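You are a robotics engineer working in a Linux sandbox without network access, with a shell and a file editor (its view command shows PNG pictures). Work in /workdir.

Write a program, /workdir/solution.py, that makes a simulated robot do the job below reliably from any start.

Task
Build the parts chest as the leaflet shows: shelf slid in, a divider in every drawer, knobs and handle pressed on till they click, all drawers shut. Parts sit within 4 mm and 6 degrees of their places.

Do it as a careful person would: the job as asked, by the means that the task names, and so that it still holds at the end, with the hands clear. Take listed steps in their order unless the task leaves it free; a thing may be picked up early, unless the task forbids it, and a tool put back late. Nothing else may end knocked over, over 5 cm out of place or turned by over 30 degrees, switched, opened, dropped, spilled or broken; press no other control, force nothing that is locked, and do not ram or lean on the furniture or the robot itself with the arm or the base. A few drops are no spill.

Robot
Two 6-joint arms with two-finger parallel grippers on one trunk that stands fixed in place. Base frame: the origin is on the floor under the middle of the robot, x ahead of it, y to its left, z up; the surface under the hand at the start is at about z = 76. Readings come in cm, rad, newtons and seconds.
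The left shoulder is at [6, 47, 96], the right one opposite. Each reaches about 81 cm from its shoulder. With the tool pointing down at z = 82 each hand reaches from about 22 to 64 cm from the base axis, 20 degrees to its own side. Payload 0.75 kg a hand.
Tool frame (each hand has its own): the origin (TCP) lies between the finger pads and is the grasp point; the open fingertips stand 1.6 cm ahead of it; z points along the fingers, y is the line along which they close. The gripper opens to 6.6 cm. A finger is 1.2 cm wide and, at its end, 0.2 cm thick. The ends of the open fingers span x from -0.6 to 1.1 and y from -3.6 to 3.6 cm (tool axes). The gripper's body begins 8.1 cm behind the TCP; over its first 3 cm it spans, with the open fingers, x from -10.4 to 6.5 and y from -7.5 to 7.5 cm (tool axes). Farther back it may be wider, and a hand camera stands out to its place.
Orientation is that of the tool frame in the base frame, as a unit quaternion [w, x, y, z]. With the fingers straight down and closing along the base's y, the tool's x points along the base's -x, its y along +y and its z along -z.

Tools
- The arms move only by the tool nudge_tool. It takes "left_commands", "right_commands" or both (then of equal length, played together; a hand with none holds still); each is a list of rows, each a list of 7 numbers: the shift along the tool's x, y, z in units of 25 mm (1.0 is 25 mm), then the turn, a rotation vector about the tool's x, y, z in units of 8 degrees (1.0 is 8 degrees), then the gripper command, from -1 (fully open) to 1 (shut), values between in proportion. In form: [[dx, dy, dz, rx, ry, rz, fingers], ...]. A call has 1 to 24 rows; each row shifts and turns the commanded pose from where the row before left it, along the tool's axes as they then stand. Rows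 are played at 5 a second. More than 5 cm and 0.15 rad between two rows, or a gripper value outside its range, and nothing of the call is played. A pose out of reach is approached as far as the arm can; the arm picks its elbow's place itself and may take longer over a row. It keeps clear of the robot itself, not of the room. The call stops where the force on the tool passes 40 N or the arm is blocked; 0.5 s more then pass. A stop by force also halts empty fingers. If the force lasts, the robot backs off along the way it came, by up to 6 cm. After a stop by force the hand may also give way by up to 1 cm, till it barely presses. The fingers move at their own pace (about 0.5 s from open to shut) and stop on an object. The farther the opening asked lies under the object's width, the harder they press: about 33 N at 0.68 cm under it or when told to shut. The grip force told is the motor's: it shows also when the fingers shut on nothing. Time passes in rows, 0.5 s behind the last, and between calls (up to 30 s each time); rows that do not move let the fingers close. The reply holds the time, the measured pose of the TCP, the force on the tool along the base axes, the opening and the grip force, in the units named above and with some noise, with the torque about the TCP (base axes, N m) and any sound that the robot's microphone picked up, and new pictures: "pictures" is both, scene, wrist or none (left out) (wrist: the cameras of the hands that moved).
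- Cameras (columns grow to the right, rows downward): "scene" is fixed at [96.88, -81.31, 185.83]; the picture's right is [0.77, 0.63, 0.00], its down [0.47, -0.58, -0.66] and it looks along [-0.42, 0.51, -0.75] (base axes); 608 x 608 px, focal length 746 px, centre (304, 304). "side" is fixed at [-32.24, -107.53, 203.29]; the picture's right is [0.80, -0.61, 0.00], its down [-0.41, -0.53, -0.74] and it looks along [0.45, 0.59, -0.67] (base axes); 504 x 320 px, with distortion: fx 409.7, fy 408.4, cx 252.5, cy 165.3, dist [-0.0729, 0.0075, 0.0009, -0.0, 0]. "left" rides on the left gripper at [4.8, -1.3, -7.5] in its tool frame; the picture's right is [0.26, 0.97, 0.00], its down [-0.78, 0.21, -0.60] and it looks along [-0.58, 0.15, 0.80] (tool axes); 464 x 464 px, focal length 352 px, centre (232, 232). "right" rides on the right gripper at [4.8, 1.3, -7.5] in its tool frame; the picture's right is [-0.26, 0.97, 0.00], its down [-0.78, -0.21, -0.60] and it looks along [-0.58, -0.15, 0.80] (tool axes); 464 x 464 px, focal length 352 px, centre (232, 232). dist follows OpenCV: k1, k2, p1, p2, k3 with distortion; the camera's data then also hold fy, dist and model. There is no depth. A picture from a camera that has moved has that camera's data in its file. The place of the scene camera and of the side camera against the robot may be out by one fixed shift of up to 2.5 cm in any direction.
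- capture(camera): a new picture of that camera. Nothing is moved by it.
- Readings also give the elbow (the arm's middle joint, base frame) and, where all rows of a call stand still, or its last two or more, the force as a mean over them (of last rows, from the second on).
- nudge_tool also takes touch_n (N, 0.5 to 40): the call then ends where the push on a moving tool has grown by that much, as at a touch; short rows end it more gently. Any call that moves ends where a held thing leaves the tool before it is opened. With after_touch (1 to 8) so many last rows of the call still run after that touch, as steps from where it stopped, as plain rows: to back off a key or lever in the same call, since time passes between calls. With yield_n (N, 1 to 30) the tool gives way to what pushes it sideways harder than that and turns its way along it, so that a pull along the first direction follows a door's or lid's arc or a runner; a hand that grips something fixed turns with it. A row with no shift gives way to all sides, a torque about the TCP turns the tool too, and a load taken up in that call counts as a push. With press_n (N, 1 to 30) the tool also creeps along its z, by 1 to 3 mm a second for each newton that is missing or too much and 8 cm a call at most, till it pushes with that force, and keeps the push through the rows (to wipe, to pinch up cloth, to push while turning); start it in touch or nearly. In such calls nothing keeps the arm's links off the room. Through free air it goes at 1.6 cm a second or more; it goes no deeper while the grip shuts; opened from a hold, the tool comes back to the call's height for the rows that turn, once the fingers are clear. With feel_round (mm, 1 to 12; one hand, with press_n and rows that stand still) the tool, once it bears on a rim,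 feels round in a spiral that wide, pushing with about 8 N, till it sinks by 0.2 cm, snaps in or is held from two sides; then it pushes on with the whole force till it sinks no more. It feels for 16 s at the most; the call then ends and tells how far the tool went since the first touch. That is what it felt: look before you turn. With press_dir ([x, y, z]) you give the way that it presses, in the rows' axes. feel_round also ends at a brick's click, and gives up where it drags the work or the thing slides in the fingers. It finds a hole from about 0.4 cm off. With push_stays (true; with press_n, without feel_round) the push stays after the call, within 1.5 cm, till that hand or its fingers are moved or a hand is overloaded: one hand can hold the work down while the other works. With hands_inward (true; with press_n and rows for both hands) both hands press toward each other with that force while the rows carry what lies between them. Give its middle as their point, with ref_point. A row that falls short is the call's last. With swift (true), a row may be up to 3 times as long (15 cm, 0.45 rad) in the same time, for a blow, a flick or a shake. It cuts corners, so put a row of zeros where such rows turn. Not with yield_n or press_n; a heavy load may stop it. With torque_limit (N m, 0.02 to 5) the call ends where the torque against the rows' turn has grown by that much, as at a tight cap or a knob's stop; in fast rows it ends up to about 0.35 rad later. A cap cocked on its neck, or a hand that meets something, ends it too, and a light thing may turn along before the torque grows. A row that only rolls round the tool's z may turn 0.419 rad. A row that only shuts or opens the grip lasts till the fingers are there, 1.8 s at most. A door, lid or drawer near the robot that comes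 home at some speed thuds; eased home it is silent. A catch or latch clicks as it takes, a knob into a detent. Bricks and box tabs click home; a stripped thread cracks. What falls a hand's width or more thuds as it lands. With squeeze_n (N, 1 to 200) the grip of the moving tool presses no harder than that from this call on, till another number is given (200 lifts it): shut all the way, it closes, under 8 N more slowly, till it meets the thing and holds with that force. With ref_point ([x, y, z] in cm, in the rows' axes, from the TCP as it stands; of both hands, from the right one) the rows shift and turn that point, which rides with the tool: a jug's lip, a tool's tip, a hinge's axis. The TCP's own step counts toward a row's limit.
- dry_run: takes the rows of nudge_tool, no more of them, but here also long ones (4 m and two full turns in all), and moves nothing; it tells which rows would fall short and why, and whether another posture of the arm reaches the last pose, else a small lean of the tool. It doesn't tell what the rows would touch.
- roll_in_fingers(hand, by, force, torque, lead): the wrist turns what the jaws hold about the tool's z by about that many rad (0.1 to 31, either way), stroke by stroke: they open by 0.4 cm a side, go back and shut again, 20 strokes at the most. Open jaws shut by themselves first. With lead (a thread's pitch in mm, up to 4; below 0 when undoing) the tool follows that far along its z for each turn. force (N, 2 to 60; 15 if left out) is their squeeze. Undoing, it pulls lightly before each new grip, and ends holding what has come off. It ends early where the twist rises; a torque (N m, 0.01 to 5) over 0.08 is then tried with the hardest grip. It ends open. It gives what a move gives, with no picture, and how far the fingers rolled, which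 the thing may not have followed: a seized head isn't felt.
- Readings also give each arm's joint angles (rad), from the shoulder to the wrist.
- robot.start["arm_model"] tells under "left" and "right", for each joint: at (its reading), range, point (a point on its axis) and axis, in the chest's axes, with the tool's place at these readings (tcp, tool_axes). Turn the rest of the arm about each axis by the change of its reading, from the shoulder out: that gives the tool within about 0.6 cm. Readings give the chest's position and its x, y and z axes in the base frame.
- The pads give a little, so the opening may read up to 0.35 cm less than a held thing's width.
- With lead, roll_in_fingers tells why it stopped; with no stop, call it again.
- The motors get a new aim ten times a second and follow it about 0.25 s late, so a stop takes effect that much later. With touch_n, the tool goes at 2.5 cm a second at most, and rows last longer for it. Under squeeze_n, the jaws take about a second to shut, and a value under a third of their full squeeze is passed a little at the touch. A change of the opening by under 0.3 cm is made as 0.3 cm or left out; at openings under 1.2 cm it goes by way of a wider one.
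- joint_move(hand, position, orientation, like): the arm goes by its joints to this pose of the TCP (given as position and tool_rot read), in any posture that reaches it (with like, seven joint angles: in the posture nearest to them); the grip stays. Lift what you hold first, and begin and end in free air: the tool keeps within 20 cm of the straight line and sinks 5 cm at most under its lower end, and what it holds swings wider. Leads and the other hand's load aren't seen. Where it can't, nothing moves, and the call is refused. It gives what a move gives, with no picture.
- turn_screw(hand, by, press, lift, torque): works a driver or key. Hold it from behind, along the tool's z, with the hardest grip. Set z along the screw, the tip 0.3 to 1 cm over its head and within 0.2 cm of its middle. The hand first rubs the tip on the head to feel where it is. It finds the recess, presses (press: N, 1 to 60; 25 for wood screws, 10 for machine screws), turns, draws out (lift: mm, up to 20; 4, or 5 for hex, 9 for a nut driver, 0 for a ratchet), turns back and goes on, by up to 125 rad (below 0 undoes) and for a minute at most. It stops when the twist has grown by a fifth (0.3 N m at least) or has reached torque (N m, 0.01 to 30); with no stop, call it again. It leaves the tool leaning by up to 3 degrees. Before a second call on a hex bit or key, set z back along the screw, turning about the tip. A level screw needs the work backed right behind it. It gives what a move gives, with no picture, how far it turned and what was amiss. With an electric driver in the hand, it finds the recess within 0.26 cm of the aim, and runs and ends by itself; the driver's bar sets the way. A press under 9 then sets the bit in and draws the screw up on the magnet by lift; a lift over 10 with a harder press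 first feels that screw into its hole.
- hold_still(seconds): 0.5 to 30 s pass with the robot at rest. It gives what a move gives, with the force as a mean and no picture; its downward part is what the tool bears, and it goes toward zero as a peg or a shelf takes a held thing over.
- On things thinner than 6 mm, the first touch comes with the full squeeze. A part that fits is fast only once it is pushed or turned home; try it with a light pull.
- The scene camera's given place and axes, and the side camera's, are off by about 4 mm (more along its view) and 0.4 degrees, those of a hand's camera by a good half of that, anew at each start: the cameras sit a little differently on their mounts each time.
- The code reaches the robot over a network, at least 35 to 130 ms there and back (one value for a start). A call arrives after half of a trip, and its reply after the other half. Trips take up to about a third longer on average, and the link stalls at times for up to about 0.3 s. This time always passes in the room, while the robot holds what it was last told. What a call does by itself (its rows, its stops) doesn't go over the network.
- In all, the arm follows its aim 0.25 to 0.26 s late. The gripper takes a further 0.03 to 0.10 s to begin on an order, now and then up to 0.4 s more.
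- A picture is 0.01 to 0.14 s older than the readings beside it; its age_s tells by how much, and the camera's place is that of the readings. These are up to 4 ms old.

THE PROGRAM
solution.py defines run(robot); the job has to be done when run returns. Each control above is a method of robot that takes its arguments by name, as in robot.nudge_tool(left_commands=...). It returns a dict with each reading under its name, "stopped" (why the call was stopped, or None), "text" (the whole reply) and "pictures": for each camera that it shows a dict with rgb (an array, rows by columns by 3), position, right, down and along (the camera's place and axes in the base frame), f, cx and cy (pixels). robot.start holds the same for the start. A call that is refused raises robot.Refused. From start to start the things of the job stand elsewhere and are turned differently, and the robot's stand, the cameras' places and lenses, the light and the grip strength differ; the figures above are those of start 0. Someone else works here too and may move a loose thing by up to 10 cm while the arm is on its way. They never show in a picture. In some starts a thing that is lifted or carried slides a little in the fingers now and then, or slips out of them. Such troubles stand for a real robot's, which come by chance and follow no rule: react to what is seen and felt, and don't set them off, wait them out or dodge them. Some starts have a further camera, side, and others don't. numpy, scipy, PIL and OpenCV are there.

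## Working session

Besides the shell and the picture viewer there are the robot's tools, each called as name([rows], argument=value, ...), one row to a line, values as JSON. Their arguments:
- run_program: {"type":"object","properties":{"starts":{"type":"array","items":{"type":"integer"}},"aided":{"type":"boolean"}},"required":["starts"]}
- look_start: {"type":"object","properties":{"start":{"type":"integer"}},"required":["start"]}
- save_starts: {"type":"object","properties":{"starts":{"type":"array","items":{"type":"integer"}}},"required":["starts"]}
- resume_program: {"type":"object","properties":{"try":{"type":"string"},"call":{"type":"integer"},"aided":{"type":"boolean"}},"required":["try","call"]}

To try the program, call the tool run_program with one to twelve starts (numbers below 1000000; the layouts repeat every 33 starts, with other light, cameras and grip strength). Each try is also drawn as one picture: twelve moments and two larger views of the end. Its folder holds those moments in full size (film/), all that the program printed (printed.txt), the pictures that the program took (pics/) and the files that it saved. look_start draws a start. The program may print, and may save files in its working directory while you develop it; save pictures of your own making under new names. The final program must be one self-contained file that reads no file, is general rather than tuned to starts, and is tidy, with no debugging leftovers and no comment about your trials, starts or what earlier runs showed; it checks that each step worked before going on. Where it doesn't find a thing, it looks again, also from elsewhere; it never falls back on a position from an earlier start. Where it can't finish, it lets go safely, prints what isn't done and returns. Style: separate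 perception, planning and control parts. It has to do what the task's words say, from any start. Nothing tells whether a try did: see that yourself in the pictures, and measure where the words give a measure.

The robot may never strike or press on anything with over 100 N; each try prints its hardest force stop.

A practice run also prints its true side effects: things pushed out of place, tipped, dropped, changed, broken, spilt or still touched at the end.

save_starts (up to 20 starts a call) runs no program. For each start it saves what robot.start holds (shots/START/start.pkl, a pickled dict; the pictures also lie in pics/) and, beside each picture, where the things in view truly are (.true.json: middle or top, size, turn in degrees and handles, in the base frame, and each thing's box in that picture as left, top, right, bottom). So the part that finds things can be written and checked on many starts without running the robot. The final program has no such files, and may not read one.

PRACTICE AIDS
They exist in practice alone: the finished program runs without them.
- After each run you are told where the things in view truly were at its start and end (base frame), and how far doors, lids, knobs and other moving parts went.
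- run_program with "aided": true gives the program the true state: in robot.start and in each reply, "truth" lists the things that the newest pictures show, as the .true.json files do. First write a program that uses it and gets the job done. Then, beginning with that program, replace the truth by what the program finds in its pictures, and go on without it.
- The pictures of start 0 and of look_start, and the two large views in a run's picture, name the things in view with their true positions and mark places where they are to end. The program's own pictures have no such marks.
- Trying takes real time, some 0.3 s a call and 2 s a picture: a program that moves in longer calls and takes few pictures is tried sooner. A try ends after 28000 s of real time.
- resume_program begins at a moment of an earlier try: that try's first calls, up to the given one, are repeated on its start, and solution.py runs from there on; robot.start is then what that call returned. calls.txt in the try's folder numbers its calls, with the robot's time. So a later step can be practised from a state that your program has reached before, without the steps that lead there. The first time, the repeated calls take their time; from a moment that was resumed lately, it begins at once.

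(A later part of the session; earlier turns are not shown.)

```bash
cd /workdir/dev; cat src/80*
```

```text
# ---------------------------------------------------------------------------
# Control: the steps of the leaflet
# ---------------------------------------------------------------------------

HOME = 0.25
KNOB_FORCES, HANDLE_FORCES = (7, 13, 16.5, 19), (6, 13, 20, 26, 31, 36)
PATIENCE, MOST_STEPS = 7, 120


class Builder(Worker):
    """Fits the parts together."""

    def __init__(self, rig):
        super().__init__(rig)
        self.stations = Stations(self.world, self.left.arm, self.right.arm)
        self.checked, self.trouble = False, None

    def loose(self, shape, without=None):
        """The things of a shape that are not fitted anywhere and have no part of some other shape."""
        things = [thing for thing in self.world.all(shape) if not thing.parts(without)]
        if not things:
            raise Failure(f"no {shape.name} is found")
        return things

    @property
    def case(self):
        return self.loose(CASE)[0]

    def choose(self, things, worth):
        """The thing to do a step with. It counts as having failed until the step is done."""
        thing = self.stations.readiest(things, worth)
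        thing.setbacks += 1
        return thing

    def gauge(self, part, target, view):
        """Measures how far a part is from being home; returns its target's frame as seen, or None."""
        frame = self.measure(target, view)
        short = fit_seated(part, target, frame, WAYS_IN[part.shape], view)
        if short is None:
            return None
        part.home = short < HOME and part.shape is not HANDLE
        part.frame = shifted(part.seat, -WAYS_IN[part.shape] * max(short, 0.0))
        return frame

    def push_home(self, part, target):
        """Pushes a part with the shut fingertips until it is seen, or for the handle heard, to be home."""
        ways, unseen = [(arm, push) for arm in self.free_arms for push in PUSHES[part.shape]], 0
        self.open_up(target, lambda relief, frames: push_costs(ways, part, relief, frames).min(1))
        for aside in (0, 0, 2.3, -2.3, 0):
            costs = push_costs(ways, part, self.relief(target), target.frame[None])[0]
            if costs.min() == np.inf:
                raise NoWay(f"no way to push the {part.shape.name} home")
            arm, push = ways[costs.argmin()]
            hand = self.rig.hands[arm.side]
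            log("PUSH HOME", part.shape.name, hand.side, push.yaw, push.pitch, push.lean, costs.min())
            lookout = target.frame @ push_poses(part, push)[0]
            frame = self.gauge(part, target, self.travel_and_look(hand, lookout, FULL_OPENING))
            if part.home:
                return
            if frame is None:
                arm.setbacks[push] += 1
                unseen += 1
                if unseen == 3:
                    self.world.unfit(part, target)
                    break
                continue
            frame = frame @ pose(Y * aside * (part.shape is HANDLE))
            lookout, start, end = (frame @ tool for tool in push_poses(part, push))
            hand.open_to(0)
            hand.steer(start, 0.12, 4)
            if part.shape is HANDLE:
                hand.bear([shifted(start, -0.6 * Z)], 0.5)
                part.home = self.press([hand], -Z, apply(hand.tool, FINGERTIP), HANDLE_FORCES)
            else:
                hand.bear([end], 0.5)
                log("pushed", dd(end, hand.tool))
            part.frame = part.seat
            hand.follow([straight(hand.tool, start, 2.0), straight(start, lookout, 2.0)])
            if part.home:
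                return
        raise Failure(f"the {part.shape.name} does not go home")

    def slide_in(self, hand, seat, entry, slant=0.0):
        """Sets the part in a hand into the case's front, as deep as the fingers can follow."""
        part, case = hand.held, self.case
        docking = Docking(self, hand, case, slanted(part.shape, seat, slant), X, X * part.shape.high[0])
        mouth = mouth_depth(part.shape, seat)
        self.travel(hand, docking.goal(entry[0][2] * Z - X * (mouth + 1.6)))
        if part.shape is SHELF:
            side = self.other(hand).arm.sign
            sights = [(CASE_FRONT - back, side * 8.2, seat[2, 3] + z) for back in (0.1, 1.5) for z in (0.7, 2, 3.5)]
            docking.post_watcher([-X * mouth, -X * 2], sights, [(1, -0.5 * side, -0.5)])
        docking.enter(mouth, entry, 0.5)
        docking.seat, short = seat, shortfall(seat @ inverse(hand.hold), hand.grip.opening)
        stops = [entry[-1][2] * (Z + share * Z) / 2 - X * (short + share * (mouth - entry[-1][0] - short))
                 for share in np.linspace(0.9, 0, 10)]
        stops = list(itertools.takewhile(docking.reaches, stops))
        docking.move(*stops[:1], *stops[1:][-1:])
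        docking.sight(0.25)
        log("SLID", docking.offset(), -short)
        if -docking.offset()[0] > mouth - part.shape.high[0] - 0.5:
            raise Failure(f"the {part.shape.name} sticks in the case")
        docking.leave(-docking.offset()[0], *np.array([(-0.2, 0, 1.0), (-3.0, 0, 3.0)]) @ case.frame[:3, :3].T)

    def set_upright(self, drawer):
        """One that lies upside down is first stood on its back."""
        for least in (-0.7, UPRIGHT):
            self.shift(drawer, lambda relief, frames: np.where(frames[:, 2, 2] < least, np.inf, 0.0))

    def fit_shelf(self):
        """Afterward the bench is looked over again, for what the shelf and the case have hidden."""
        shelf, case = self.loose(SHELF)[0], self.case
        case.setbacks += 1
        self.shift(case, self.stations.case_for_shelf)
        hand = self.fetch(shelf, self.stations.shelf_ways(self.relief(case, shelf), case))
        if hand.grip.yaw:
            hand.hold = turned(hand.hold)
        self.slide_in(hand, SHELF_SEAT, SHELF_ENTRY)
        self.regroup()

    def divider_ways(self, hand):
        """The divider that the hand holds or can best take, and the ways to take it."""
        if hand.held:
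            return hand.held, [(hand.arm, hand.grip, 0.0)]
        divider = self.choose(self.loose(DIVIDER), lambda relief, frames: np.full(1, np.inf))
        costs = grip_costs(hand.arm, self.relief(divider), divider.frame[None], DIVIDER_GRIPS)[0]
        if costs.min() == np.inf:
            self.make_room_at(divider, functools.partial(readiness, [(hand.arm, grip, 0.0) for grip in DIVIDER_GRIPS]))
        return divider, finite_ways(hand.arm, DIVIDER_GRIPS, costs)

    def store_drawers(self):
        """Clears the middle of the bench of the drawers that wait for their knobs."""
        for drawer in self.world.all(DRAWER):
            if drawer.fitted and not drawer.parts(KNOB) and drawer.frame[1, 3] < STORE_Y - 2:
                self.shift(drawer, self.stations.stored(self.stations.holding_ways))

    def fit_divider(self):
        hand = self.right
        self.store_drawers()
        divider, ways = self.divider_ways(hand)
        if not ways:
            return

        def worth(relief, frames):
            return self.stations.dividing_costs(ways, relief, frames).min(1)

        drawer = self.choose(self.loose(DRAWER, DIVIDER), worth)
        self.shift(drawer, worth)
        relief = self.relief(drawer, divider)
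        if not hand.held:
            self.take(hand, divider, ways[self.stations.dividing_costs(ways, relief, drawer.frame[None]).argmin()][1])
        seat = twins(DIVIDER_SEAT)[divider_costs(hand.arm, relief, drawer.frame[None], hand.grip).argmin()]
        mouth = DRAWER_TOP - GROOVE[2]
        docking = Docking(self, hand, drawer, seat, -Z, 0 * Z)
        self.travel(hand, docking.goal(Z * (mouth + 1.5)))
        sights = [(GROOVE[0] + x, y, DRAWER_TOP + 0.2) for x in (-0.5, 0.5) for y in (-2.4, 0, 2.4)]
        docking.post_watcher([Z * mouth, 0 * Z], sights, [(1, 0, -0.7), (-1, 0, -0.7)])
        evidence = [facing_evidence(drawer, docking.anchor if view.arm is hand.arm else drawer.frame, [view],
                                    self.blockers(view, drawer)) for view in docking.sight(0.3)]
        log("FACING", np.round(evidence, 1))
        if sum(evidence) < 0:
            drawer.frame, docking.anchor, docking.seat = map(turned, (drawer.frame, docking.anchor, seat))
        docking.enter(mouth, [0.35 * Z, -1.3 * Z], 0.25)
        docking.move(-Z * 0.05, step=0.5)
        log("DOWN", docking.offset())
        if docking.offset()[2] > 1.1:
            raise Failure("the divider sticks in the drawer")
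        docking.leave(HOME, hovering(hand.tool)[:3, 3] - hand.tool[:3, 3])
        self.gauge(divider, drawer, self.rig.views(hand.open_to(FULL_OPENING, pictures="wrist"))[0])

    def fit_knob(self):
        stations = self.stations
        for_holding = functools.partial(readiness, stations.holding_ways)
        for_pressing = functools.partial(readiness, stations.knob_ways)
        drawer = self.choose(self.loose(DRAWER, KNOB), for_holding)
        self.shift(drawer, for_holding)
        knob = self.choose(self.loose(KNOB), for_pressing)
        self.shift(knob, for_pressing)
        self.shift(drawer, for_holding)
        presser = self.fetch(knob, stations.knob_ways)
        holder, grip = self.best_way(drawer, stations.holding_ways)
        frame, seat = plan_meeting(holder.arm, presser.arm, self.relief(drawer), grip.pose, presser.grip.pose)
        log("MEET", desc(frame), dd(KNOB_SEAT, seat))
        waiting = frame @ seat @ presser.grip.pose
        self.travel(presser, shifted(waiting, Y * (-18 - waiting[1, 3]) + Z))
        self.take(holder, drawer, grip)
        self.check_hold(holder, self.travel_and_look(holder, frame @ inverse(holder.hold)))
        docking = Docking(self, presser, drawer, seat, X, X * PIN_LENGTH)
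        self.travel(presser, docking.goal(-X * 4))
        docking.sight(0.25)
        docking.steer(-X * (PIN_LENGTH + 1.5))
        for _ in docking.attempts(PIN_LENGTH, [-0.35 * X, 0.6 * X], 0.3):
            if docking.press(KNOB_FORCES, 5 * DEG):
                break
            fingers = apply(inverse(presser.hold), finger_points(round(presser.opening, 1)))
            if fingers[np.abs(fingers[:, 2]) < 2.5, 0].max() > 0:
                raise Failure("the knob has slid too far back between the fingers")
        docking.seat = KNOB_SEAT
        docking.leave(0, Z - 5 * drawer.frame[:3, 0])
        self.park(presser)
        self.put_down(holder, stations.stored(stations.sliding_ways))

    def fit_drawer(self):
        case = self.case
        if not case.parts(DRAWER):
            self.shift(case, self.stations.case_for_drawers)
        for part in case.fitted:
            if not part.home:
                return self.push_home(part, case)
        bay = next(bay for bay in BAYS if all(part.seat is not bay for part in case.fitted))
        ways = self.stations.bay_ways(self.relief(case), case, bay)
        if not ways:
            return self.open_up(case, lambda relief, frames: slide_costs(
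                self.left.arm, relief, frames, DRAWER, [bay], SLIDING_GRIPS).min(1))
        drawer = self.choose(self.loose(DRAWER), functools.partial(readiness, ways))
        self.slide_in(self.fetch(drawer, ways), bay, *bay_entry(bay))

    def fit_handle(self):
        handle, case = self.loose(HANDLE)[0], self.case
        self.open_up(case, self.stations.case_for_handle)
        relief = self.relief(handle)
        hand = self.fetch(handle, self.stations.handle_ways(relief, case))
        seat = twins(HANDLE_SEAT)[handle_costs(hand.arm, relief, case.frame[None], hand.grip).argmin()]
        docking = Docking(self, hand, case, seat, -Z, *[(0, y, -HANDLE_PIN) for y in (-SOCKET_Y, SOCKET_Y)])
        self.travel(hand, docking.goal(Z * 3))
        sights = [(x, y, SOCKET_TOP + 0.4) for x in (-0.6, 0.6) for y in (-SOCKET_Y, SOCKET_Y)]
        gripped = np.sign((seat @ inverse(hand.hold))[1, 3])
        docking.post_watcher([Z, 0 * Z], sights, [(x, gripped, -0.65) for x in (-0.5, 0.5)])
        docking.sight(0.3)
        docking.enter(HANDLE_PIN, [0.35 * Z, -0.5 * Z], 0.35)
        clicked = docking.press(HANDLE_FORCES[:2])
        back = -hand.tool[:3, 2]
        docking.leave(0 if clicked else HOME, 2 * back * (1, 1, 0), Z + 4.5 * back)

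    def check_drawers(self):
        """Has every drawer looked at once more."""
        for drawer in self.case.parts(DRAWER):
            drawer.home = False
        self.checked = True

    def undone(self):
        """The steps that are left, each with its name, in the leaflet's order."""
        holders = self.world.things + self.world.lost
        holders += [part for thing in holders for part in thing.parts(DRAWER)]
        steps = [("setting a drawer upright", functools.partial(self.set_upright, thing))
                 for thing in self.world.things if thing.askew and thing not in self.held]
        for shape, step in ((SHELF, self.fit_shelf), (DIVIDER, self.fit_divider), (KNOB, self.fit_knob),
                            (DRAWER, self.fit_drawer), (HANDLE, self.fit_handle)):
            fitted = [(part, target) for target in holders for part in target.parts(shape)]
            steps += [(f"pushing a {shape.name} home", functools.partial(self.push_home, part, target))
                      for part, target in fitted if not part.home and not part.shaken]
            steps += [(f"fitting a {shape.name}", step)] * (STOCK[shape] - len(fitted))
        return steps + [("checking that the drawers are shut", self.check_drawers)] * (not self.checked)

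    def build(self):
        """Does the steps one by one. After a failure it looks the bench over and goes on from what it finds."""
        failures, recovery = 0, self.survey
        for _ in range(MOST_STEPS):
            if not self.undone() or failures >= PATIENCE:
                return
            try:
                if recovery:
                    recovery()
                _, step = self.undone()[0]
                log("=====", _)
                step()
                failures, recovery = 0, None
                self.forget_setbacks()
            except MISHAPS as mishap:
                log("FAILURE", mishap, where(), "" if isinstance(mishap, Failure) else "NUMERIC")
                failures, self.trouble = failures + 1, mishap
                recovery = self.regroup if self.world.edge else self.survey

    def forget_setbacks(self):
        self.world.shunned.clear()
        for hand in self.hands:
            hand.arm.setbacks.clear()
        for thing in self.world.things:
            thing.setbacks = 0


def run(robot):
    builder = Builder(Rig(robot))
    builder.build()
    builder.let_go()
    left = collections.Counter(name for name, _ in builder.undone())
    if left:
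        print("Not done:", ", ".join(f"{name} ({count})" for name, count in left.items()))
        print("Last trouble:", builder.trouble)
    else:
        print("The chest is built.")
```

```bash
cd /workdir/dev; cat src/70*
```

```text
# ---------------------------------------------------------------------------
# Control: looking for things, taking them and putting them down
# ---------------------------------------------------------------------------

# TCP x, distance to the hand's own side, z; then yaw, pitch and lean toward the middle, in degrees
TOUR = [((36, 3, 101), (5, 0, 0)), ((44, 8, 101), (55, 5, 0)), ((50, 12, 98), (-70, -10, 22)),
        ((50, 12, 102), (35, 14, 0)), ((33, 18, 102), (10, -16, 0)), ((51, 22, 103), (25, 0, 0)),
        ((45, 30, 94), (120, -12, -25)), ((33, 33, 102), (10, -18, 0)), ((43, 42, 103), (15, 10, 0)),
        ((42, 60, 99), (85, -8, -12)), ((35, 54, 102), (0, -10, 6)), ((43, 40, 95), (-80, -5, 12))]
PARKED = ((30, 38, 104), (15, 0, 0))
MOST_SLIDES = {DRAWER: 1.3, SHELF: 0.85}


class Moved(Failure):
    """A thing is found to stand otherwise than the plan supposed."""


def stop_pose(hand, stop):
    (x, y, z), (yaw, pitch, lean) = stop
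    sign = hand.arm.sign
    return pose((x, sign * y, z), tool_axes(-sign * yaw * DEG, pitch * DEG, -sign * lean * DEG))


class Worker:
    """The robot with what it knows of the bench."""

    def __init__(self, rig):
        self.rig, self.world = rig, World()
        self.right, self.left = self.hands = rig.hands["right"], rig.hands["left"]

    @property
    def held(self):
        return [hand.held for hand in self.hands if hand.held]

    @property
    def free_hands(self):
        return [hand for hand in self.hands if not hand.held]

    @property
    def free_arms(self):
        return [hand.arm for hand in self.free_hands]

    def other(self, hand):
        return self.left if hand is self.right else self.right

    def relief(self, *without):
        return Relief(self.world, *self.held, *without)

    def go(self, hand, goal, opening=None, **options):
        """Moves a hand through free air, clear of the things and of the other hand, and opens it on the way."""
        rising, crossing, landing = plan_path(hand.arm, self.relief(), self.other(hand).body, hand.tool, goal,
                                              [hand.opening] + [opening] * bool(opening), hand.held, hand.hold)
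        hand.refuge = None
        if rising:
            hand.follow(rising)
        if opening:
            hand.set_opening(opening)
        if landing:
            hand.follow(crossing)
            hand.steer(crossing[-1][-1], 0.3, 1, turn=2 * DEG)
        reply = hand.follow(landing or crossing, **options)
        hand.refuge = goal
        return reply

    def park(self, hand):
        if distance(hand.tool, stop_pose(hand, PARKED)) > 5:
            self.go(hand, stop_pose(hand, PARKED))

    def travel(self, hand, goal, opening=None, **options):
        if not self.other(hand).held:
            with contextlib.suppress(NoWay):
                self.park(self.other(hand))
        return self.go(hand, goal, opening, **options)

    def travel_and_look(self, hand, goal, opening=None):
        return self.rig.views(self.travel(hand, goal, opening, rest=1, pictures="wrist"))[0]

    def tour(self):
        """Pictures of the bench from high above it, taken by the hands that are free."""
        views = []
        for hand in self.free_hands:
            hand.set_opening(FULL_OPENING)
            hand.refuge = None
        for stops in zip(TOUR, TOUR[6:] + TOUR[:6]):
            paths = {hand: [swing(hand.arm, hand.tool, stop_pose(hand, stop))]
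                     for hand, stop in zip(self.hands, stops) if not hand.held}
            views += self.rig.views(self.rig.follow(paths, rest=2, pictures="wrist"))
        keep("tour", views)
        return views

    def peeks(self, places):
        """Pictures of some places on the bench from low down, from each hand that can get them."""
        views, sights = [], np.c_[places, np.full(len(places), TABLE_Z + KNOB_RADIUS)]
        for hand in self.free_hands:
            with contextlib.suppress(NoWay):
                parked = body_balls(self.other(hand).arm, stop_pose(self.other(hand), PARKED), FULL_OPENING)
                goal = plan_watch(hand.arm, self.relief(), Solids(self.world.placed()),
                                  [self.other(hand).body if self.other(hand).held else parked], sights, [-Z])
                views.append(self.travel_and_look(hand, goal))
        keep("peek", views)
        return views

    def survey(self):
        """Takes stock of the bench; where parts are lacking it looks again from elsewhere."""
        world, views = self.world, self.tour()
        if world.edge is None:
            gap, count = calibrate({hand.side: hand.arm for hand in self.hands}, views)
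            log("calibration", gap, count)
            if gap > 0.25 or count < 100:
                raise Failure("the hands' pictures of the bench do not agree")
            for hand in self.hands:
                hand.arm.bench_colour = bench_colour([view for view in views if view.arm is hand.arm])
            align_arms([hand.arm for hand in self.hands], views)
        take_stock(world, views, self.held)
        places = [thing.frame[None, :2, 3] for thing in world.lost] + [world.blind[::20]] * bool(len(world.blind))
        more = [view for spot in places for view in self.peeks(spot)]
        if more:
            take_stock(world, views + more, self.held)
        for hand in self.free_hands:
            self.park(hand)

    def blockers(self, view, *without):
        """What may hide things in a picture, but for the fingers of the hand that took it."""
        return ([entry for entry in self.world.placed(*without) if entry[0] in (CASE, DRAWER, SHELF, DIVIDER, KNOB)]
                + [(hand_shape(round(hand.opening, 1)), hand.tool) for hand in self.hands if hand.arm is not view.arm])

    def measure(self, thing, view):
        """The frame of a thing on the bench as one camera sees it; what is known of its place follows."""
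        frame = fit_standing(thing, view, self.blockers(view, thing))
        if frame is None:
            self.world.lose(thing)
            raise Failure(f"the {thing.shape.name} is not where it was")
        thing.frame = frame if thing.askew or thing.shape is SHELF else along_bench(thing.frame, frame)
        return frame

    def measure_hold(self, hand, view):
        """Finds the thing between the fingers anew, and tells whether it shows there.

        The case only swivels, and rights itself as it is set down.
        """
        thing = hand.held
        if thing.shape is CASE:
            return True
        frame = fit_held(thing, view.tool @ hand.hold, view, self.blockers(view, thing))
        if frame is not None:
            thing.frame, hand.hold = frame, inverse(view.tool) @ frame
        return frame is not None

    def check_hold(self, hand, view):
        """A drawer or a shelf that has slid to the very fingertips has to be put down and taken again."""
        shape, seen = hand.held.shape, self.measure_hold(hand, view)
        if shape in MOST_SLIDES and not (seen and distance(inverse(hand.hold), hand.grip.pose) < MOST_SLIDES[shape]):
            raise Failure(f"the {shape.name} has slid in the fingers")

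    def close_on(self, hand, thing, grip):
        hand.grip, planned = grip, thing.frame
        over, up = clearing_height(thing, grip), planned[:3, 2] if grip in WALL_GRIPS else Z
        view = self.travel_and_look(hand, hovering(planned @ grip.approach, over + 1.7, up), grip.opening)
        for last in (False, True):
            seen = self.measure(thing, view)
            change = difference(planned, seen)
            if np.linalg.norm(change[:3]) > 1.2 or np.linalg.norm(change[3:]) > 12 * DEG:
                hand.move(hand.refuge)
                hand.grip = None
                raise Moved(f"the {thing.shape.name} has moved")
            goal = seen @ grip.approach
            hand.steer(hovering(goal, over, up), 0.15, 3)
            view = None if last else hand.look()
        hand.steer(goal, 0.15, 3, step=1.0)
        log("at grip", dd(goal, hand.tool))
        hand.open_to(0)
        log("closed", hand.opening)
        if not hand.feels_thing():
            raise Failure(f"the fingers missed the {thing.shape.name}")
        off = difference(inverse(hand.tool) @ seen, inverse(grip.approach))
        hand.held, hand.hold = thing, nudged(inverse(grip.pose), -off * (1, 0, 1, 0, 1, 0))

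    def take(self, hand, thing, grip):
        log("TAKE", thing.shape.name, hand.side, grip.tips, grip.yaw, grip.pitch, grip.lean, desc(thing.frame))
        self.close_on(hand, thing, grip)
        for part in thing.parts(SHELF) + thing.parts(DRAWER):
            part.home, part.shaken = False, (part.shaken or part.home) and not thing.parts(DRAWER)
        for offset in ways_out(self.world, thing):
            hand.bear([shifted(hand.tool, offset)], 1.0)
        before, after = (apply(frame, thing.underside)[:, 2].min() for frame in (thing.frame, hand.tool @ hand.hold))
        hand.refuge = hand.origin = hand.arm.within_reach(shifted(hand.tool, Z * (1.9 + max(0.0, before - after))))
        hand.steer(hand.origin, 0.4, 3, step=1.0, turn=2.5 * DEG)
        self.check_hold(hand, hand.look())

    def put(self, hand, frame):
        thing = hand.held
        log("PUT", thing.shape.name, desc(frame))
        above = hand.arm.within_reach(shifted(setting_down(frame[None], hand.hold, hand.grip.opening)[0], Z * 1.6))
        try:
            self.measure_hold(hand, self.travel_and_look(hand, above))
        except NoWay:
            self.world.shunned.append(frame)
            raise
        goal = setting_down(frame[None], hand.hold, hand.grip.opening)[0]
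        hand.move(shifted(goal, Z * 0.4), 1.0)
        hand.bear([shifted(goal, -Z * (0.5 if thing.shape is CASE else 0.1))], 0.5)
        thing.frame = along_bench(frame, hand.tool @ hand.hold)
        hand.refuge = hand.arm.within_reach(hovering(hand.tool, clearing_height(thing, hand.grip) + 1.7))
        hand.release()
        self.measure(thing, hand.move_and_look(hand.refuge))

    def put_down(self, hand, worth=None):
        for _ in range(5):
            spot = plan_put(hand.arm, self.world, hand.held, hand.hold, hand.grip.opening, worth)
            with contextlib.suppress(NoWay):
                return self.put(hand, spot)
        raise NoWay(f"no clear path to put down the {hand.held.shape.name}")

    def carry(self, thing, arm, grip, spot):
        self.take(self.rig.hands[arm.side], thing, grip)
        self.put(self.rig.hands[arm.side], spot)
        thing.setbacks = min(thing.setbacks, 1)

    def make_room(self, thing, plan, *spared):
        """Moves a neighbour that hinders a plan for a thing."""
        others = [other for other in self.world.things if movable(other) and other not in (thing, *spared, *self.held)]
        other, worth = plan_room(self.free_arms, self.world, thing, others, plan)
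        log("MAKE ROOM for", thing.shape.name, other.shape.name)
        self.shift(other, worth, thing, *spared)

    def make_room_at(self, thing, worth):
        """Moves a neighbour for whose sake nothing can be done with a thing where it stands."""
        def plan(world):
            if worth(Relief(world, thing), thing.frame[None])[0] == np.inf:
                raise NoWay(f"no room at the {thing.shape.name}")
        self.make_room(thing, plan)

    def open_up(self, thing, worth):
        """If nothing can be done with a thing where it stands, moves a neighbour or, failing that, the thing."""
        for _ in range(4):
            if worth(self.relief(thing), thing.frame[None])[0] < np.inf:
                return
            try:
                self.make_room_at(thing, worth)
            except NoWay:
                self.shift(thing, worth)

    def shift(self, thing, worth, *spared):
        """Moves a thing, in as many moves as that takes, to a place where worth is low."""
        def plan(world):
            return plan_move(self.free_arms, world, thing, worth)

        for _ in range(12):
            try:
                move = plan(self.world)
            except NoWay:
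                if len(spared) > 1:
                    raise
                self.make_room(thing, plan, *spared)
                continue
            if move is None:
                return
            clearing = thing.shape is CASE and plan_clearing(self.free_arms, self.world, thing, move[2])
            if clearing:
                log("MAKE WAY", clearing[0].shape.name)
                self.shift(*clearing, thing)
                continue
            with contextlib.suppress(Moved):
                self.carry(thing, *move)
        raise Failure(f"the {thing.shape.name} does not get where it is needed")

    def best_way(self, thing, ways):
        """The hand and the grip of the best of the ways (arm, grip, cost of going on) to take a thing."""
        costs = way_costs(ways, self.relief(thing), thing.frame[None])[0]
        if costs.min() == np.inf:
            raise NoWay(f"no way to take the {thing.shape.name}")
        arm, grip, _ = ways[costs.argmin()]
        return self.rig.hands[arm.side], grip

    def fetch(self, thing, ways):
        """Takes a thing in one of the ways, after moving it if need be; returns the hand."""
        if not ways:
            raise NoWay(f"no way to fit the {thing.shape.name}")
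        for _ in range(3):
            self.shift(thing, functools.partial(readiness, ways))
            hand, grip = self.best_way(thing, ways)
            with contextlib.suppress(Moved):
                self.take(hand, thing, grip)
                return hand
        raise Failure(f"the {thing.shape.name} keeps moving")

    def press(self, hands, way, point, forces, twist=0.0):
        """Pushes harder and harder until it clicks, and tells if it did. A second hand backs the work.

        If that does not do it, a twist under the load may free a pin that binds.
        """
        clicks = self.rig.clicks

        def push(force):
            reply = self.rig.play({hand: hand.rows_to_push(sign * force * way, point)
                                   for hand, sign in zip(hands, (1, -1))})
            log("PUSH", force, hands[0].tool[:3, 3], reply.get(hands[0].side + "_wrist_force"), extras(reply))
            return reply["stopped"]

        for force in forces:
            if push(force) or self.rig.clicks > clicks:
                break
        else:
            if twist:
                self.rig.play({hand: hand.rows_to_twist(twist * way, point) if hand is hands[0] else []
                               for hand in hands})
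                log("PUSH twist", self.rig.clicks > clicks)
        push(0)
        return self.rig.clicks > clicks

    def back_out(self, hand):
        """Brings a hand into free air after a failure; if it has no thing any more, that is lost."""
        if hand.grip:
            hand.arm.setbacks[hand.grip] += 1
            if hand.held and not hand.feels_thing():
                hand.held.frame = hand.tool @ hand.hold
                self.world.lose(hand.held)
            if hand.held not in self.world.things:
                hand.release()
        hand.push = np.zeros(6)
        with contextlib.suppress(Failure):
            hand.move(hand.arm.within_reach(shifted(hand.tool, 2 * Z)) if hand.refuge is None else hand.refuge)

    def regroup(self):
        """Frees the hands and looks the bench over. A divider would not stand, so it stays in the hand."""
        for hand in self.hands:
            self.back_out(hand)
        for hand in self.hands:
            if hand.held and hand.held.shape is DIVIDER:
                self.travel(hand, hand.arm.within_reach(shifted(hand.origin, 2.5 * Z)))
            elif hand.held:
                self.put_down(hand)
        for hand in self.free_hands:
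            self.withdraw(hand)
        self.survey()

    def withdraw(self, hand):
        """Parks a hand, by way of a place straight above if no path is found."""
        try:
            self.park(hand)
        except NoWay:
            hand.move(hand.arm.within_reach(shifted(hand.tool, 6 * Z)))
            self.park(hand)

    def let_go(self):
        """Puts down whatever the hands hold and takes them out of the way."""
        for hand in self.hands:
            with contextlib.suppress(*MISHAPS):
                self.back_out(hand)
                if hand.held:
                    self.put_down(hand)
            with contextlib.suppress(*MISHAPS):
                if hand.held:
                    lowering = straight(hand.tool, shifted(hand.tool, -12 * Z), 0.5)
                    self.rig.play({hand: hand.rows_along([lowering])}, touch_n=6)
                    hand.release()
                self.withdraw(hand)
```

```bash
cd /workdir/dev; cat src/47* src/48* src/57*
```

```text
# ---------------------------------------------------------------------------
# Perception: keeping stock of what stands where
# ---------------------------------------------------------------------------

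STOCK = {LEAFLET: 1, CASE: 1, LONG_STRIP: 1, RACK: 1, SHORT_STRIP: 1,
         DIVIDER: 6, DRAWER: 6, SHELF: 1, REST: 1, KNOB: 6, HANDLE: 1}
PARTS = (CASE, SHELF, DIVIDER, KNOB, DRAWER, HANDLE)
UPRIGHT = math.cos(3 * DEG)


class Thing:
    """A loose thing or a part of one. The frames of its fitted parts are told in its own.

    A shelf is shaken if its case has been carried since it was first home.
    """

    def __init__(self, shape):
        self.shape, self.frame, self.fitted = shape, np.eye(4), []
        self.seat, self.home, self.shaken, self.setbacks = None, False, False, 0

    def placed(self, frame=None):
        frame = self.frame if frame is None else frame
        return [(self.shape, frame)] + [entry for part in self.fitted for entry in part.placed(frame @ part.frame)]

    @property
    def look(self):
        """The shape that it shows. Drawers have too much play in their bays to serve as marks of the case."""
        whole = self.shape
        for part in self.fitted:
            whole = whole.joined(part.look, part.frame[:3, 3], part.home and part.shape not in (DRAWER, HANDLE))
        return whole

    def parts(self, shape):
        return [part for part in self.fitted if part.shape is shape]

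    @property
    def askew(self):
        return self.shape is DRAWER and bool(self.frame[2, 2] < UPRIGHT)

    @property
    def overturned(self):
        return self.askew and bool(self.frame[2, 2] < -0.7)

    @property
    def radius(self):
        return float(np.linalg.norm(self.shape.high[:2]))

    @property
    def underside(self):
        return np.vstack([apply(seat, shape.underside) for shape, seat in self.placed(np.eye(4))
                          if shape is self.shape or shape is KNOB])


class World:
    """The things on the bench and in the hands, and those that have gone from their last known places.

    Shunned are the frames to which no path has been found in the present step.
    """

    def __init__(self):
        self.things, self.lost, self.shunned = [], [], []
        self.edge, self.clutter, self.blind = None, np.zeros((0, 2)), np.zeros((0, 2))

    def all(self, shape):
        return [thing for thing in self.things if thing.shape is shape]

    def placed(self, *without):
        return [entry for thing in self.things if thing not in without for entry in thing.placed()]

    def lacking(self, shape):
        entries = self.placed() + [entry for thing in self.lost for entry in thing.placed()[1:]]
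        return STOCK[shape] - sum(entry[0] is shape for entry in entries)

    def lose(self, thing):
        if thing in self.things:
            self.things.remove(thing)
            self.lost.append(thing)

    def regain(self, thing):
        self.lost.remove(thing)
        self.things.append(thing)

    def nearest_lost(self, shape, frame):
        """The distance to the nearest lost thing of a shape, and that thing."""
        return min(((distance(thing.frame, frame), thing) for thing in self.lost if thing.shape is shape),
                   key=lambda entry: entry[0], default=(math.inf, None))

    def fit(self, part, target, seat, short=0 * Z):
        self.things.remove(part)
        part.seat, part.frame = seat, shifted(seat, short)
        part.home, part.shaken = not np.any(short), False
        target.fitted.append(part)

    def unfit(self, part, target):
        target.fitted.remove(part)
        part.frame = target.frame @ part.frame
        self.lost.append(part)


def align_arms(arms, views):
    """Swivels both arms' calibrations about their shoulders so that they see the case in the same place.

    Few specks of the bench show to both hands, so those alone tie the arms to each other only loosely.
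    """
    finders = [Finder([view for view in views if view.arm is arm], World()) for arm in arms]
    starts = [frame for finder in finders for frame in finder.case(1)]
    seen = [best_fits([finder.fit(CASE, start, level_ways(0.6, 2 * DEG), 8) for start in starts], 0.75)
            for finder in finders]
    if not all(seen):
        return
    first, second = (frames[0][:3, 3] for frames in seen)
    ways = np.c_[cross(Z, first - arms[0].shoulder), -cross(Z, second - arms[1].shoulder)]
    swivels = np.linalg.solve(ways[:2], (second - first)[:2])
    log("swivels", swivels / DEG)
    if np.abs(swivels).max() < 4 * DEG:
        for arm, swivel in zip(arms, swivels):
            arm.set_calibration(arm.calibration + swivel * np.eye(12)[0])
        for view in views:
            view.update()


def confirm_things(world, finder, held):
    """Sharpens the poses of the things that the views bear out, and loses those that they deny."""
    for thing in [thing for thing in world.things if thing not in held]:
        frame, support, count = finder.fit(thing.look, thing.frame, level_ways(0.2, 2 * DEG))
        if thing.shape is KNOB and 0.55 < support < 0.85:
            frame, support, count = refit_knob((frame, support, count), frame, nearest_views(finder.views, frame, 3),
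                                               level_ways(0.15, 7 * DEG), finder.blockers(frame))
        log("confirm", thing.shape.name, dd(thing.frame, frame), round(support, 2), count)
        if count >= 12 and support < (0.7 if thing.shape is DRAWER else 0.55):
            world.lose(thing)
        elif count >= 12:
            doubtful = thing.shape in (CASE, DRAWER) and not thing.parts(SHELF)
            thing.frame = finder.faced(thing, frame, 6) if doubtful else frame


def search_things(world, finder, shape):
    """Finds those that are lacking of a shape; each is taken for the lost one that was nearest."""
    frames = finder.find(shape, world.lacking(shape))
    for frame in sorted(frames, key=lambda found: world.nearest_lost(shape, found)[0]):
        known = world.nearest_lost(shape, frame)[1]
        thing = known or Thing(shape)
        if shape in (CASE, DRAWER):
            frame = finder.faced(thing, frame, 100 if thing.parts(SHELF) else 6 if known or shape is DRAWER else 0)
        log("found", shape.name, desc(frame), known and dd(known.frame, frame))
        thing.frame = frame
        for divider in thing.parts(DIVIDER):
            divider.home &= frame[2, 2] > 0.7
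        if known:
            world.lost.remove(known)
        world.things.append(thing)


def take_stock(world, views, held=()):
    finder = Finder(views, world)
    world.edge = world.edge or finder.bench_edge()
    confirm_things(world, finder, held)
    for shape in STOCK:
        if world.lacking(shape) > 0:
            search_things(world, finder, shape)
        for thing in [thing for thing in world.lost if thing.shape is shape and shape not in PARTS]:
            world.regain(thing)
    if not held:
        world.clutter = finder.clutter()
        world.blind = finder.blind_spots() if any(map(world.lacking, PARTS)) else np.zeros((0, 2))
# ---------------------------------------------------------------------------
# Perception: measuring one thing in a picture from close by
# ---------------------------------------------------------------------------


def fit_standing(thing, view, others):
    """The frame of a thing that stands on the bench, or None if it is not near its known place."""
    tilts = tilting_ways(0.15, 1.5 * DEG) if thing.askew or thing.shape is SHELF else tilting_ways(0.08, 0.2 * DEG)
    ways = level_ways(0.3, (6 if thing.shape is KNOB else 3) * DEG) + tilts
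    frame, support, count = fit_widely(thing.look, thing.frame, [view], ways, others)
    if thing.shape is KNOB and support < 0.9:
        frame, support, count = refit_knob((frame, support, count), thing.frame, [view], ways, others)
    log("measure", thing.shape.name, desc(frame), dd(thing.frame, frame), round(support, 2), count)
    shot("m", view, thing.placed(frame))
    return frame if support > (0.45 if distance(frame, thing.frame) < 0.4 else 0.62) else None


def slid_frames(thing, frame, tool):
    """Where a thing may be that has slid far between the pads, or has also swivelled under its weight."""
    axis, pads = tool[:3, 1], apply(tool, Z * 0.8)
    down = unit(axis[2] * axis - Z)
    aside = [shifted(frame, side * 0.8 * cross(down, axis) + drop * down) for side in (-1, 1) for drop in (0, 0.9)]
    lower = [shifted(frame, drop * down) for drop in (0.7, 1.3, 1.9, 2.5)]
    droop = np.sign(cross(apply(frame, thing.shape.middle) - pads, -Z) @ axis) * 16 * DEG
    return aside + lower + [pose(pads, rotation(droop * axis)) @ shifted(low, -pads) for low in lower]


def stray_edges(shape, frame, view):
    """The share of a plain box's outline in a picture that is taken up by edges which are not its own."""
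    corners = view.project(apply(frame, list(itertools.product(*zip(shape.low, shape.high)))))[0]
    outline = cv2.convexHull(np.clip(corners, -9000, 9000).astype(np.int32))
    inside = cv2.fillConvexPoly(np.zeros_like(view.clear), outline, 1)
    points, spans = seen_pieces(shape, frame, view, Solids([(shape, frame)]))
    pieces = view.project(np.stack([points - spans / 2, points + spans / 2], 1))[0]
    cv2.polylines(inside, pieces.astype(np.int32), False, 0, 9)
    contrast = np.hypot(*np.gradient(view.tones[..., 0]))[inside & view.clear > 0]
    return float(ramp(contrast, 0.02, 0.05).sum() / (len(contrast) + 1))


def fit_held(thing, frame, view, others):
    """The frame of the thing between the fingers, which may have slid from a frame; None if it does not show."""
    ways = held_ways(thing.shape, view.tool, frame, 0.2, 3 * DEG)
    fits = [fit_widely(thing.look, frame, [view], ways, others)]
    if fits[0][1] < (0.88 if thing.shape is DRAWER else 0.68) and thing.shape is not HANDLE:
        far = [fit_edges(thing.look, start, [view], ways, others) for start in slid_frames(thing, frame, view.tool)]
        fits += [fit for fit in far if fit[1] > 0.68 and apply(fit[0], thing.underside)[:, 2].min() > TABLE_Z - 0.6]
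    if thing.shape is DRAWER:
        fits = [(fitted, support - max(0.0, stray_edges(thing.look, fitted, view) - 0.1), count)
                for fitted, support, count in fits]
    fitted, support, count = max(fits, key=lambda fit: fit[1] - 4 / (fit[2] + 1) + 0.05 * (fit is fits[0]))
    log("hold", thing.shape.name, dd(frame, fitted), round(support, 2), count, len(fits))
    shot("h", view, thing.placed(fitted))
    return fitted if support > 0.55 else None


def fit_seated(part, target, frame, way, view):
    """How far a part is short of its seat on a target at some frame, or None if it does not show there."""
    others = [(target.shape, frame)] + [entry for other in target.fitted if other is not part
                                        for entry in other.placed(frame @ other.frame) if entry[0].opaque]
    ways = [np.r_[frame[:3, :3] @ axis * (0.3 if axis @ way else 0.07), 0, 0, 0] for axis in np.eye(3)]
    ways.append(np.r_[0, 0, 0, Z * 0.7 * DEG])
    fitted, support, count = fit_widely(part.look, frame @ part.frame, [view], ways, others)
    log("seated", part.shape.name, dd(frame @ part.seat, fitted), round(support, 2), count, true_offset(None, part.shape, target, part.seat))
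    shot("home", view, part.placed(fitted))
    shows = support > (0.78 if part.shape is HANDLE else 0.55) and count >= 8
    return float((part.seat - inverse(frame) @ fitted)[:3, 3] @ way) if shows else None
# ---------------------------------------------------------------------------
# Planning: where the parts belong and how the hands get them there
# ---------------------------------------------------------------------------

SHELF_SEAT = pose((0.05, 0, CASE_LEDGE))
DIVIDER_SEAT = pose(GROOVE)
KNOB_SEAT = pose(HOLE)
BAYS = [pose((0, y, z + 0.06)) for z in (CASE_FLOOR, CASE_LEDGE + SHELF_PLATE) for y in (-BAY_PITCH, 0, BAY_PITCH)]
HANDLE_SEAT = pose((0, 0, SOCKET_TOP))
MOUTH_GAP = 1.3

SHELF_ENTRY = [(-0.35, 0, 0.4), (0.9, 0, 0.4)]


def bay_entry(bay):
    """The way of a drawer's back from the case's mouth into a bay, and the slant at which it goes in.

    One corner goes first, well clear of its wall, and then leans on that. Below the shelf it is the corner away from
    the ledge, under which the drawer has to duck.
    """
    upper = bay[2, 3] > CASE_LEDGE
    side = 1 if bay[1, 3] * (1 if upper else -1) > 0 else -1
    slant, depth, height = (8, 0.33, 0.3) if upper else (10, 0.15, -0.08)
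    way = [(-0.7, -0.22, 0.27), (depth, -0.22, 0.27), (depth, 0.28, height), (depth + 0.55, 0.12, height),
           (1.25, 0, height)]
    return np.multiply(way, (1, side, 1)), -side * slant * DEG


def slanted(shape, seat, slant):
    """A seat that is turned about the middle of the part's back."""
    back = X * shape.high[0]
    return seat @ pose(back, rot_z(slant)) @ pose(-back)


def twins(seat):
    """The seats of a part that is the same either way round."""
    return [seat, turned(seat)]


def shortfall(tool, opening):
    """How far a tool pose, given in the case's frame, has to be drawn back to stay before the case's front."""
    fingers, balls = apply(tool, finger_points(round(opening, 1))), apply(tool, BALLS) + BALL_RADIUS * (X - Z)
    points = np.vstack([fingers[fingers[:, 2] < CASE_TOP + 1], balls[balls[:, 2] < SOCKET_TOP]])
    return max(0.0, np.max(points[:, 0], initial=-np.inf) - CASE_FRONT + 0.4)


def mouth_depth(shape, seat):
    """How far a part slides from where its back meets the case's front to its seat."""
    return seat[0, 3] + shape.high[0] - CASE_FRONT


def slide_stations(shape, seat, grip):
    """Tool poses in the case's frame at which a part starts to slide in and at which it is let go."""
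    tool = seat @ grip.pose
    short = shortfall(tool, grip.opening)
    if seat[0, 3] - short < CASE_FRONT + 1.0:
        return []
    entering = slanted(shape, seat, bay_entry(seat)[1] * (shape is DRAWER)) @ grip.pose
    return [shifted(entering, -X * (mouth_depth(shape, seat) + MOUTH_GAP)), shifted(tool, -X * short)]


def station_costs(arm, relief, targets, stations, opening):
    """For each frame of the target, the cost of working at the most awkward of some tool poses on it."""
    if not stations:
        return np.full(len(targets), np.inf)
    costs = np.max([arm.strain(targets @ station) for station in stations], axis=0)
    reached = np.flatnonzero(costs < np.inf)
    costs[reached] += np.max([relief.crowding(targets[reached] @ station, opening) for station in stations], axis=0)
    return costs


def slide_costs(arm, relief, cases, shape, seats, grips):
    """The cost of sliding a part into the case: a row for each frame of the case and a column for each grip."""
    costs = np.stack([np.min([station_costs(arm, relief, cases, slide_stations(shape, seat, grip), grip.opening)
                              for seat in seats], axis=0) for grip in grips], 1)
    reached = np.flatnonzero(costs.min(1) < np.inf)
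    waiting = shifted(seats[0], -X * (mouth_depth(shape, seats[0]) + MOUTH_GAP + 0.7) + 0.9 * Z)
    load = np.vstack([shape.underside] + [apply(KNOB_SEAT, KNOB.underside)] * (shape is DRAWER))
    level = flat_poses(flat_state(cases[reached]))
    costs[reached[~relief.clears(level @ waiting, load, 0.8)]] = np.inf
    return costs


def handle_costs(arm, relief, cases, grip):
    """The cost of setting the handle on cases at these frames: a column for each way round.

    Best the hand's own camera is low enough to see the pin, and the other hand's has the free leg before it.
    """
    return np.stack([station_costs(arm, relief, cases, [shifted(tool, Z * z) for z in (0.3, 3)], grip.opening)
                     + 12 * ramp(arm.sign * cases[:, 1, :3] @ tool[:3, 3], -0.5, -3) + 5 * (tool[2, 0] > 0.5)
                     for tool in (seat @ grip.pose for seat in twins(HANDLE_SEAT))], 1)


def divider_costs(arm, relief, drawers, grip):
    """The cost of setting a divider into drawers at these frames: a column for each way round."""
    seated = [drawers @ seat @ grip.pose for seat in twins(DIVIDER_SEAT)]
    return np.stack([np.maximum(pose_costs(arm, relief, tools, grip.opening),
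                                arm.strain(shifted(tools, Z * (DRAWER_TOP + 2))))
                     + relief.crowding(hovering(tools), FULL_OPENING) / 2 for tools in seated], 1)


def plan_watch(arm, relief, blockers, bodies, sights, bearings):
    """A pose from which an open hand's camera sees most of some points, best along one of the bearings.

    blockers are the solids that may hide them, bodies the balls of the other arm that it has to keep off.
    """
    middle = sights.mean(0)
    options = list(itertools.product(np.arange(-180, 180, 15) * DEG, (-10, 5, 20, 35), (0, -25, 25), (17, 21, 26, 32)))
    tools = np.array([pose(axes=tool_axes(yaw, pitch * DEG, lean * DEG)) for yaw, pitch, lean, _ in options])
    reach = np.array([option[3] for option in options])
    rays = (tools @ arm.mount)[:, :3, :3] @ unit([0, -0.12, 1])
    eyes = middle - rays * reach[:, None]
    tools[:, :3, 3] = eyes - tools[:, :3, :3] @ arm.mount[:3, 3]
    costs = arm.strain(tools) + reach / 4 + 6 * (1 - np.max(rays @ np.transpose(bearings), axis=1))
    costs[~relief.clears_hand(tools, FULL_OPENING, 1.6, 1.6)] = np.inf
    best = (np.inf, None)
    for index in np.argsort(costs):
        if costs[index] >= best[0]:
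            break
        gap = min(gap_between(body_balls(arm, tools[index], FULL_OPENING), body) for body in bodies)
        if gap > 4:
            best = min(best, (costs[index] + 12 * blockers.hide(eyes[index], sights).mean(), index))
    if best[1] is None:
        raise NoWay(f"the {arm.side} hand finds no place to watch from")
    return tools[best[1]]


def meeting_rolls(drawer_tool, knob_tool):
    """The rolls of the knob at which the two hands pass each other, with a cost for each.

    The tools' poses are given in the frames of the parts that they hold.
    """
    holder = body_balls(None, drawer_tool, 5.1)
    gaps = {roll: gap_between(holder, body_balls(None, KNOB_SEAT @ pose(axes=rot_x(roll * DEG)) @ knob_tool, 3.2))
            for roll in (-60, -45, -30, 30, 45, 60)}
    return [(roll, abs(roll) / 25 + max(0.0, 4.0 - gap)) for roll, gap in gaps.items() if gap > 2.0]


def plan_meeting(holder, presser, relief, drawer_tool, knob_tool):
    """Where in the air two hands best press a knob on: the drawer's frame and the knob's seat."""
    edge = relief.edge
    level = np.array([flat_pose(x, y, yaw * DEG, TABLE_Z + height) for x in edge + np.array([4, 7, 10, 13])
                      for y in (0, 8, 16) for yaw in range(60, 121, 15) for height in (4.5, 6.5, 9, 13)])
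    best = (np.inf, None, None)
    for (roll, cost), share in itertools.product(meeting_rolls(drawer_tool, knob_tool), (0, 0.5)):
        frames = level @ pose(axes=rot_x(-share * roll * DEG))
        seat = KNOB_SEAT @ pose(axes=rot_x(roll * DEG))
        totals = (cost + share + (frames[:, 2, 3] - TABLE_Z) / 3 + 3 * ramp(frames[:, 0, 3], edge + 9, edge + 4)
                  + station_costs(holder, relief, frames, [drawer_tool, shifted(drawer_tool, -3 * X)], FULL_OPENING)
                  + station_costs(presser, relief, frames, [shifted(seat @ knob_tool, X * x) for x in (-4, 3)], 3.2))
        totals[~relief.clears(frames, DRAWER.underside, 1.2, 1.2)] = np.inf
        best = min(best, (totals.min(), frames[totals.argmin()], seat), key=lambda entry: entry[0])
    if best[0] == np.inf:
        raise NoWay("no room for the hands to meet")
    return best[1:]
```

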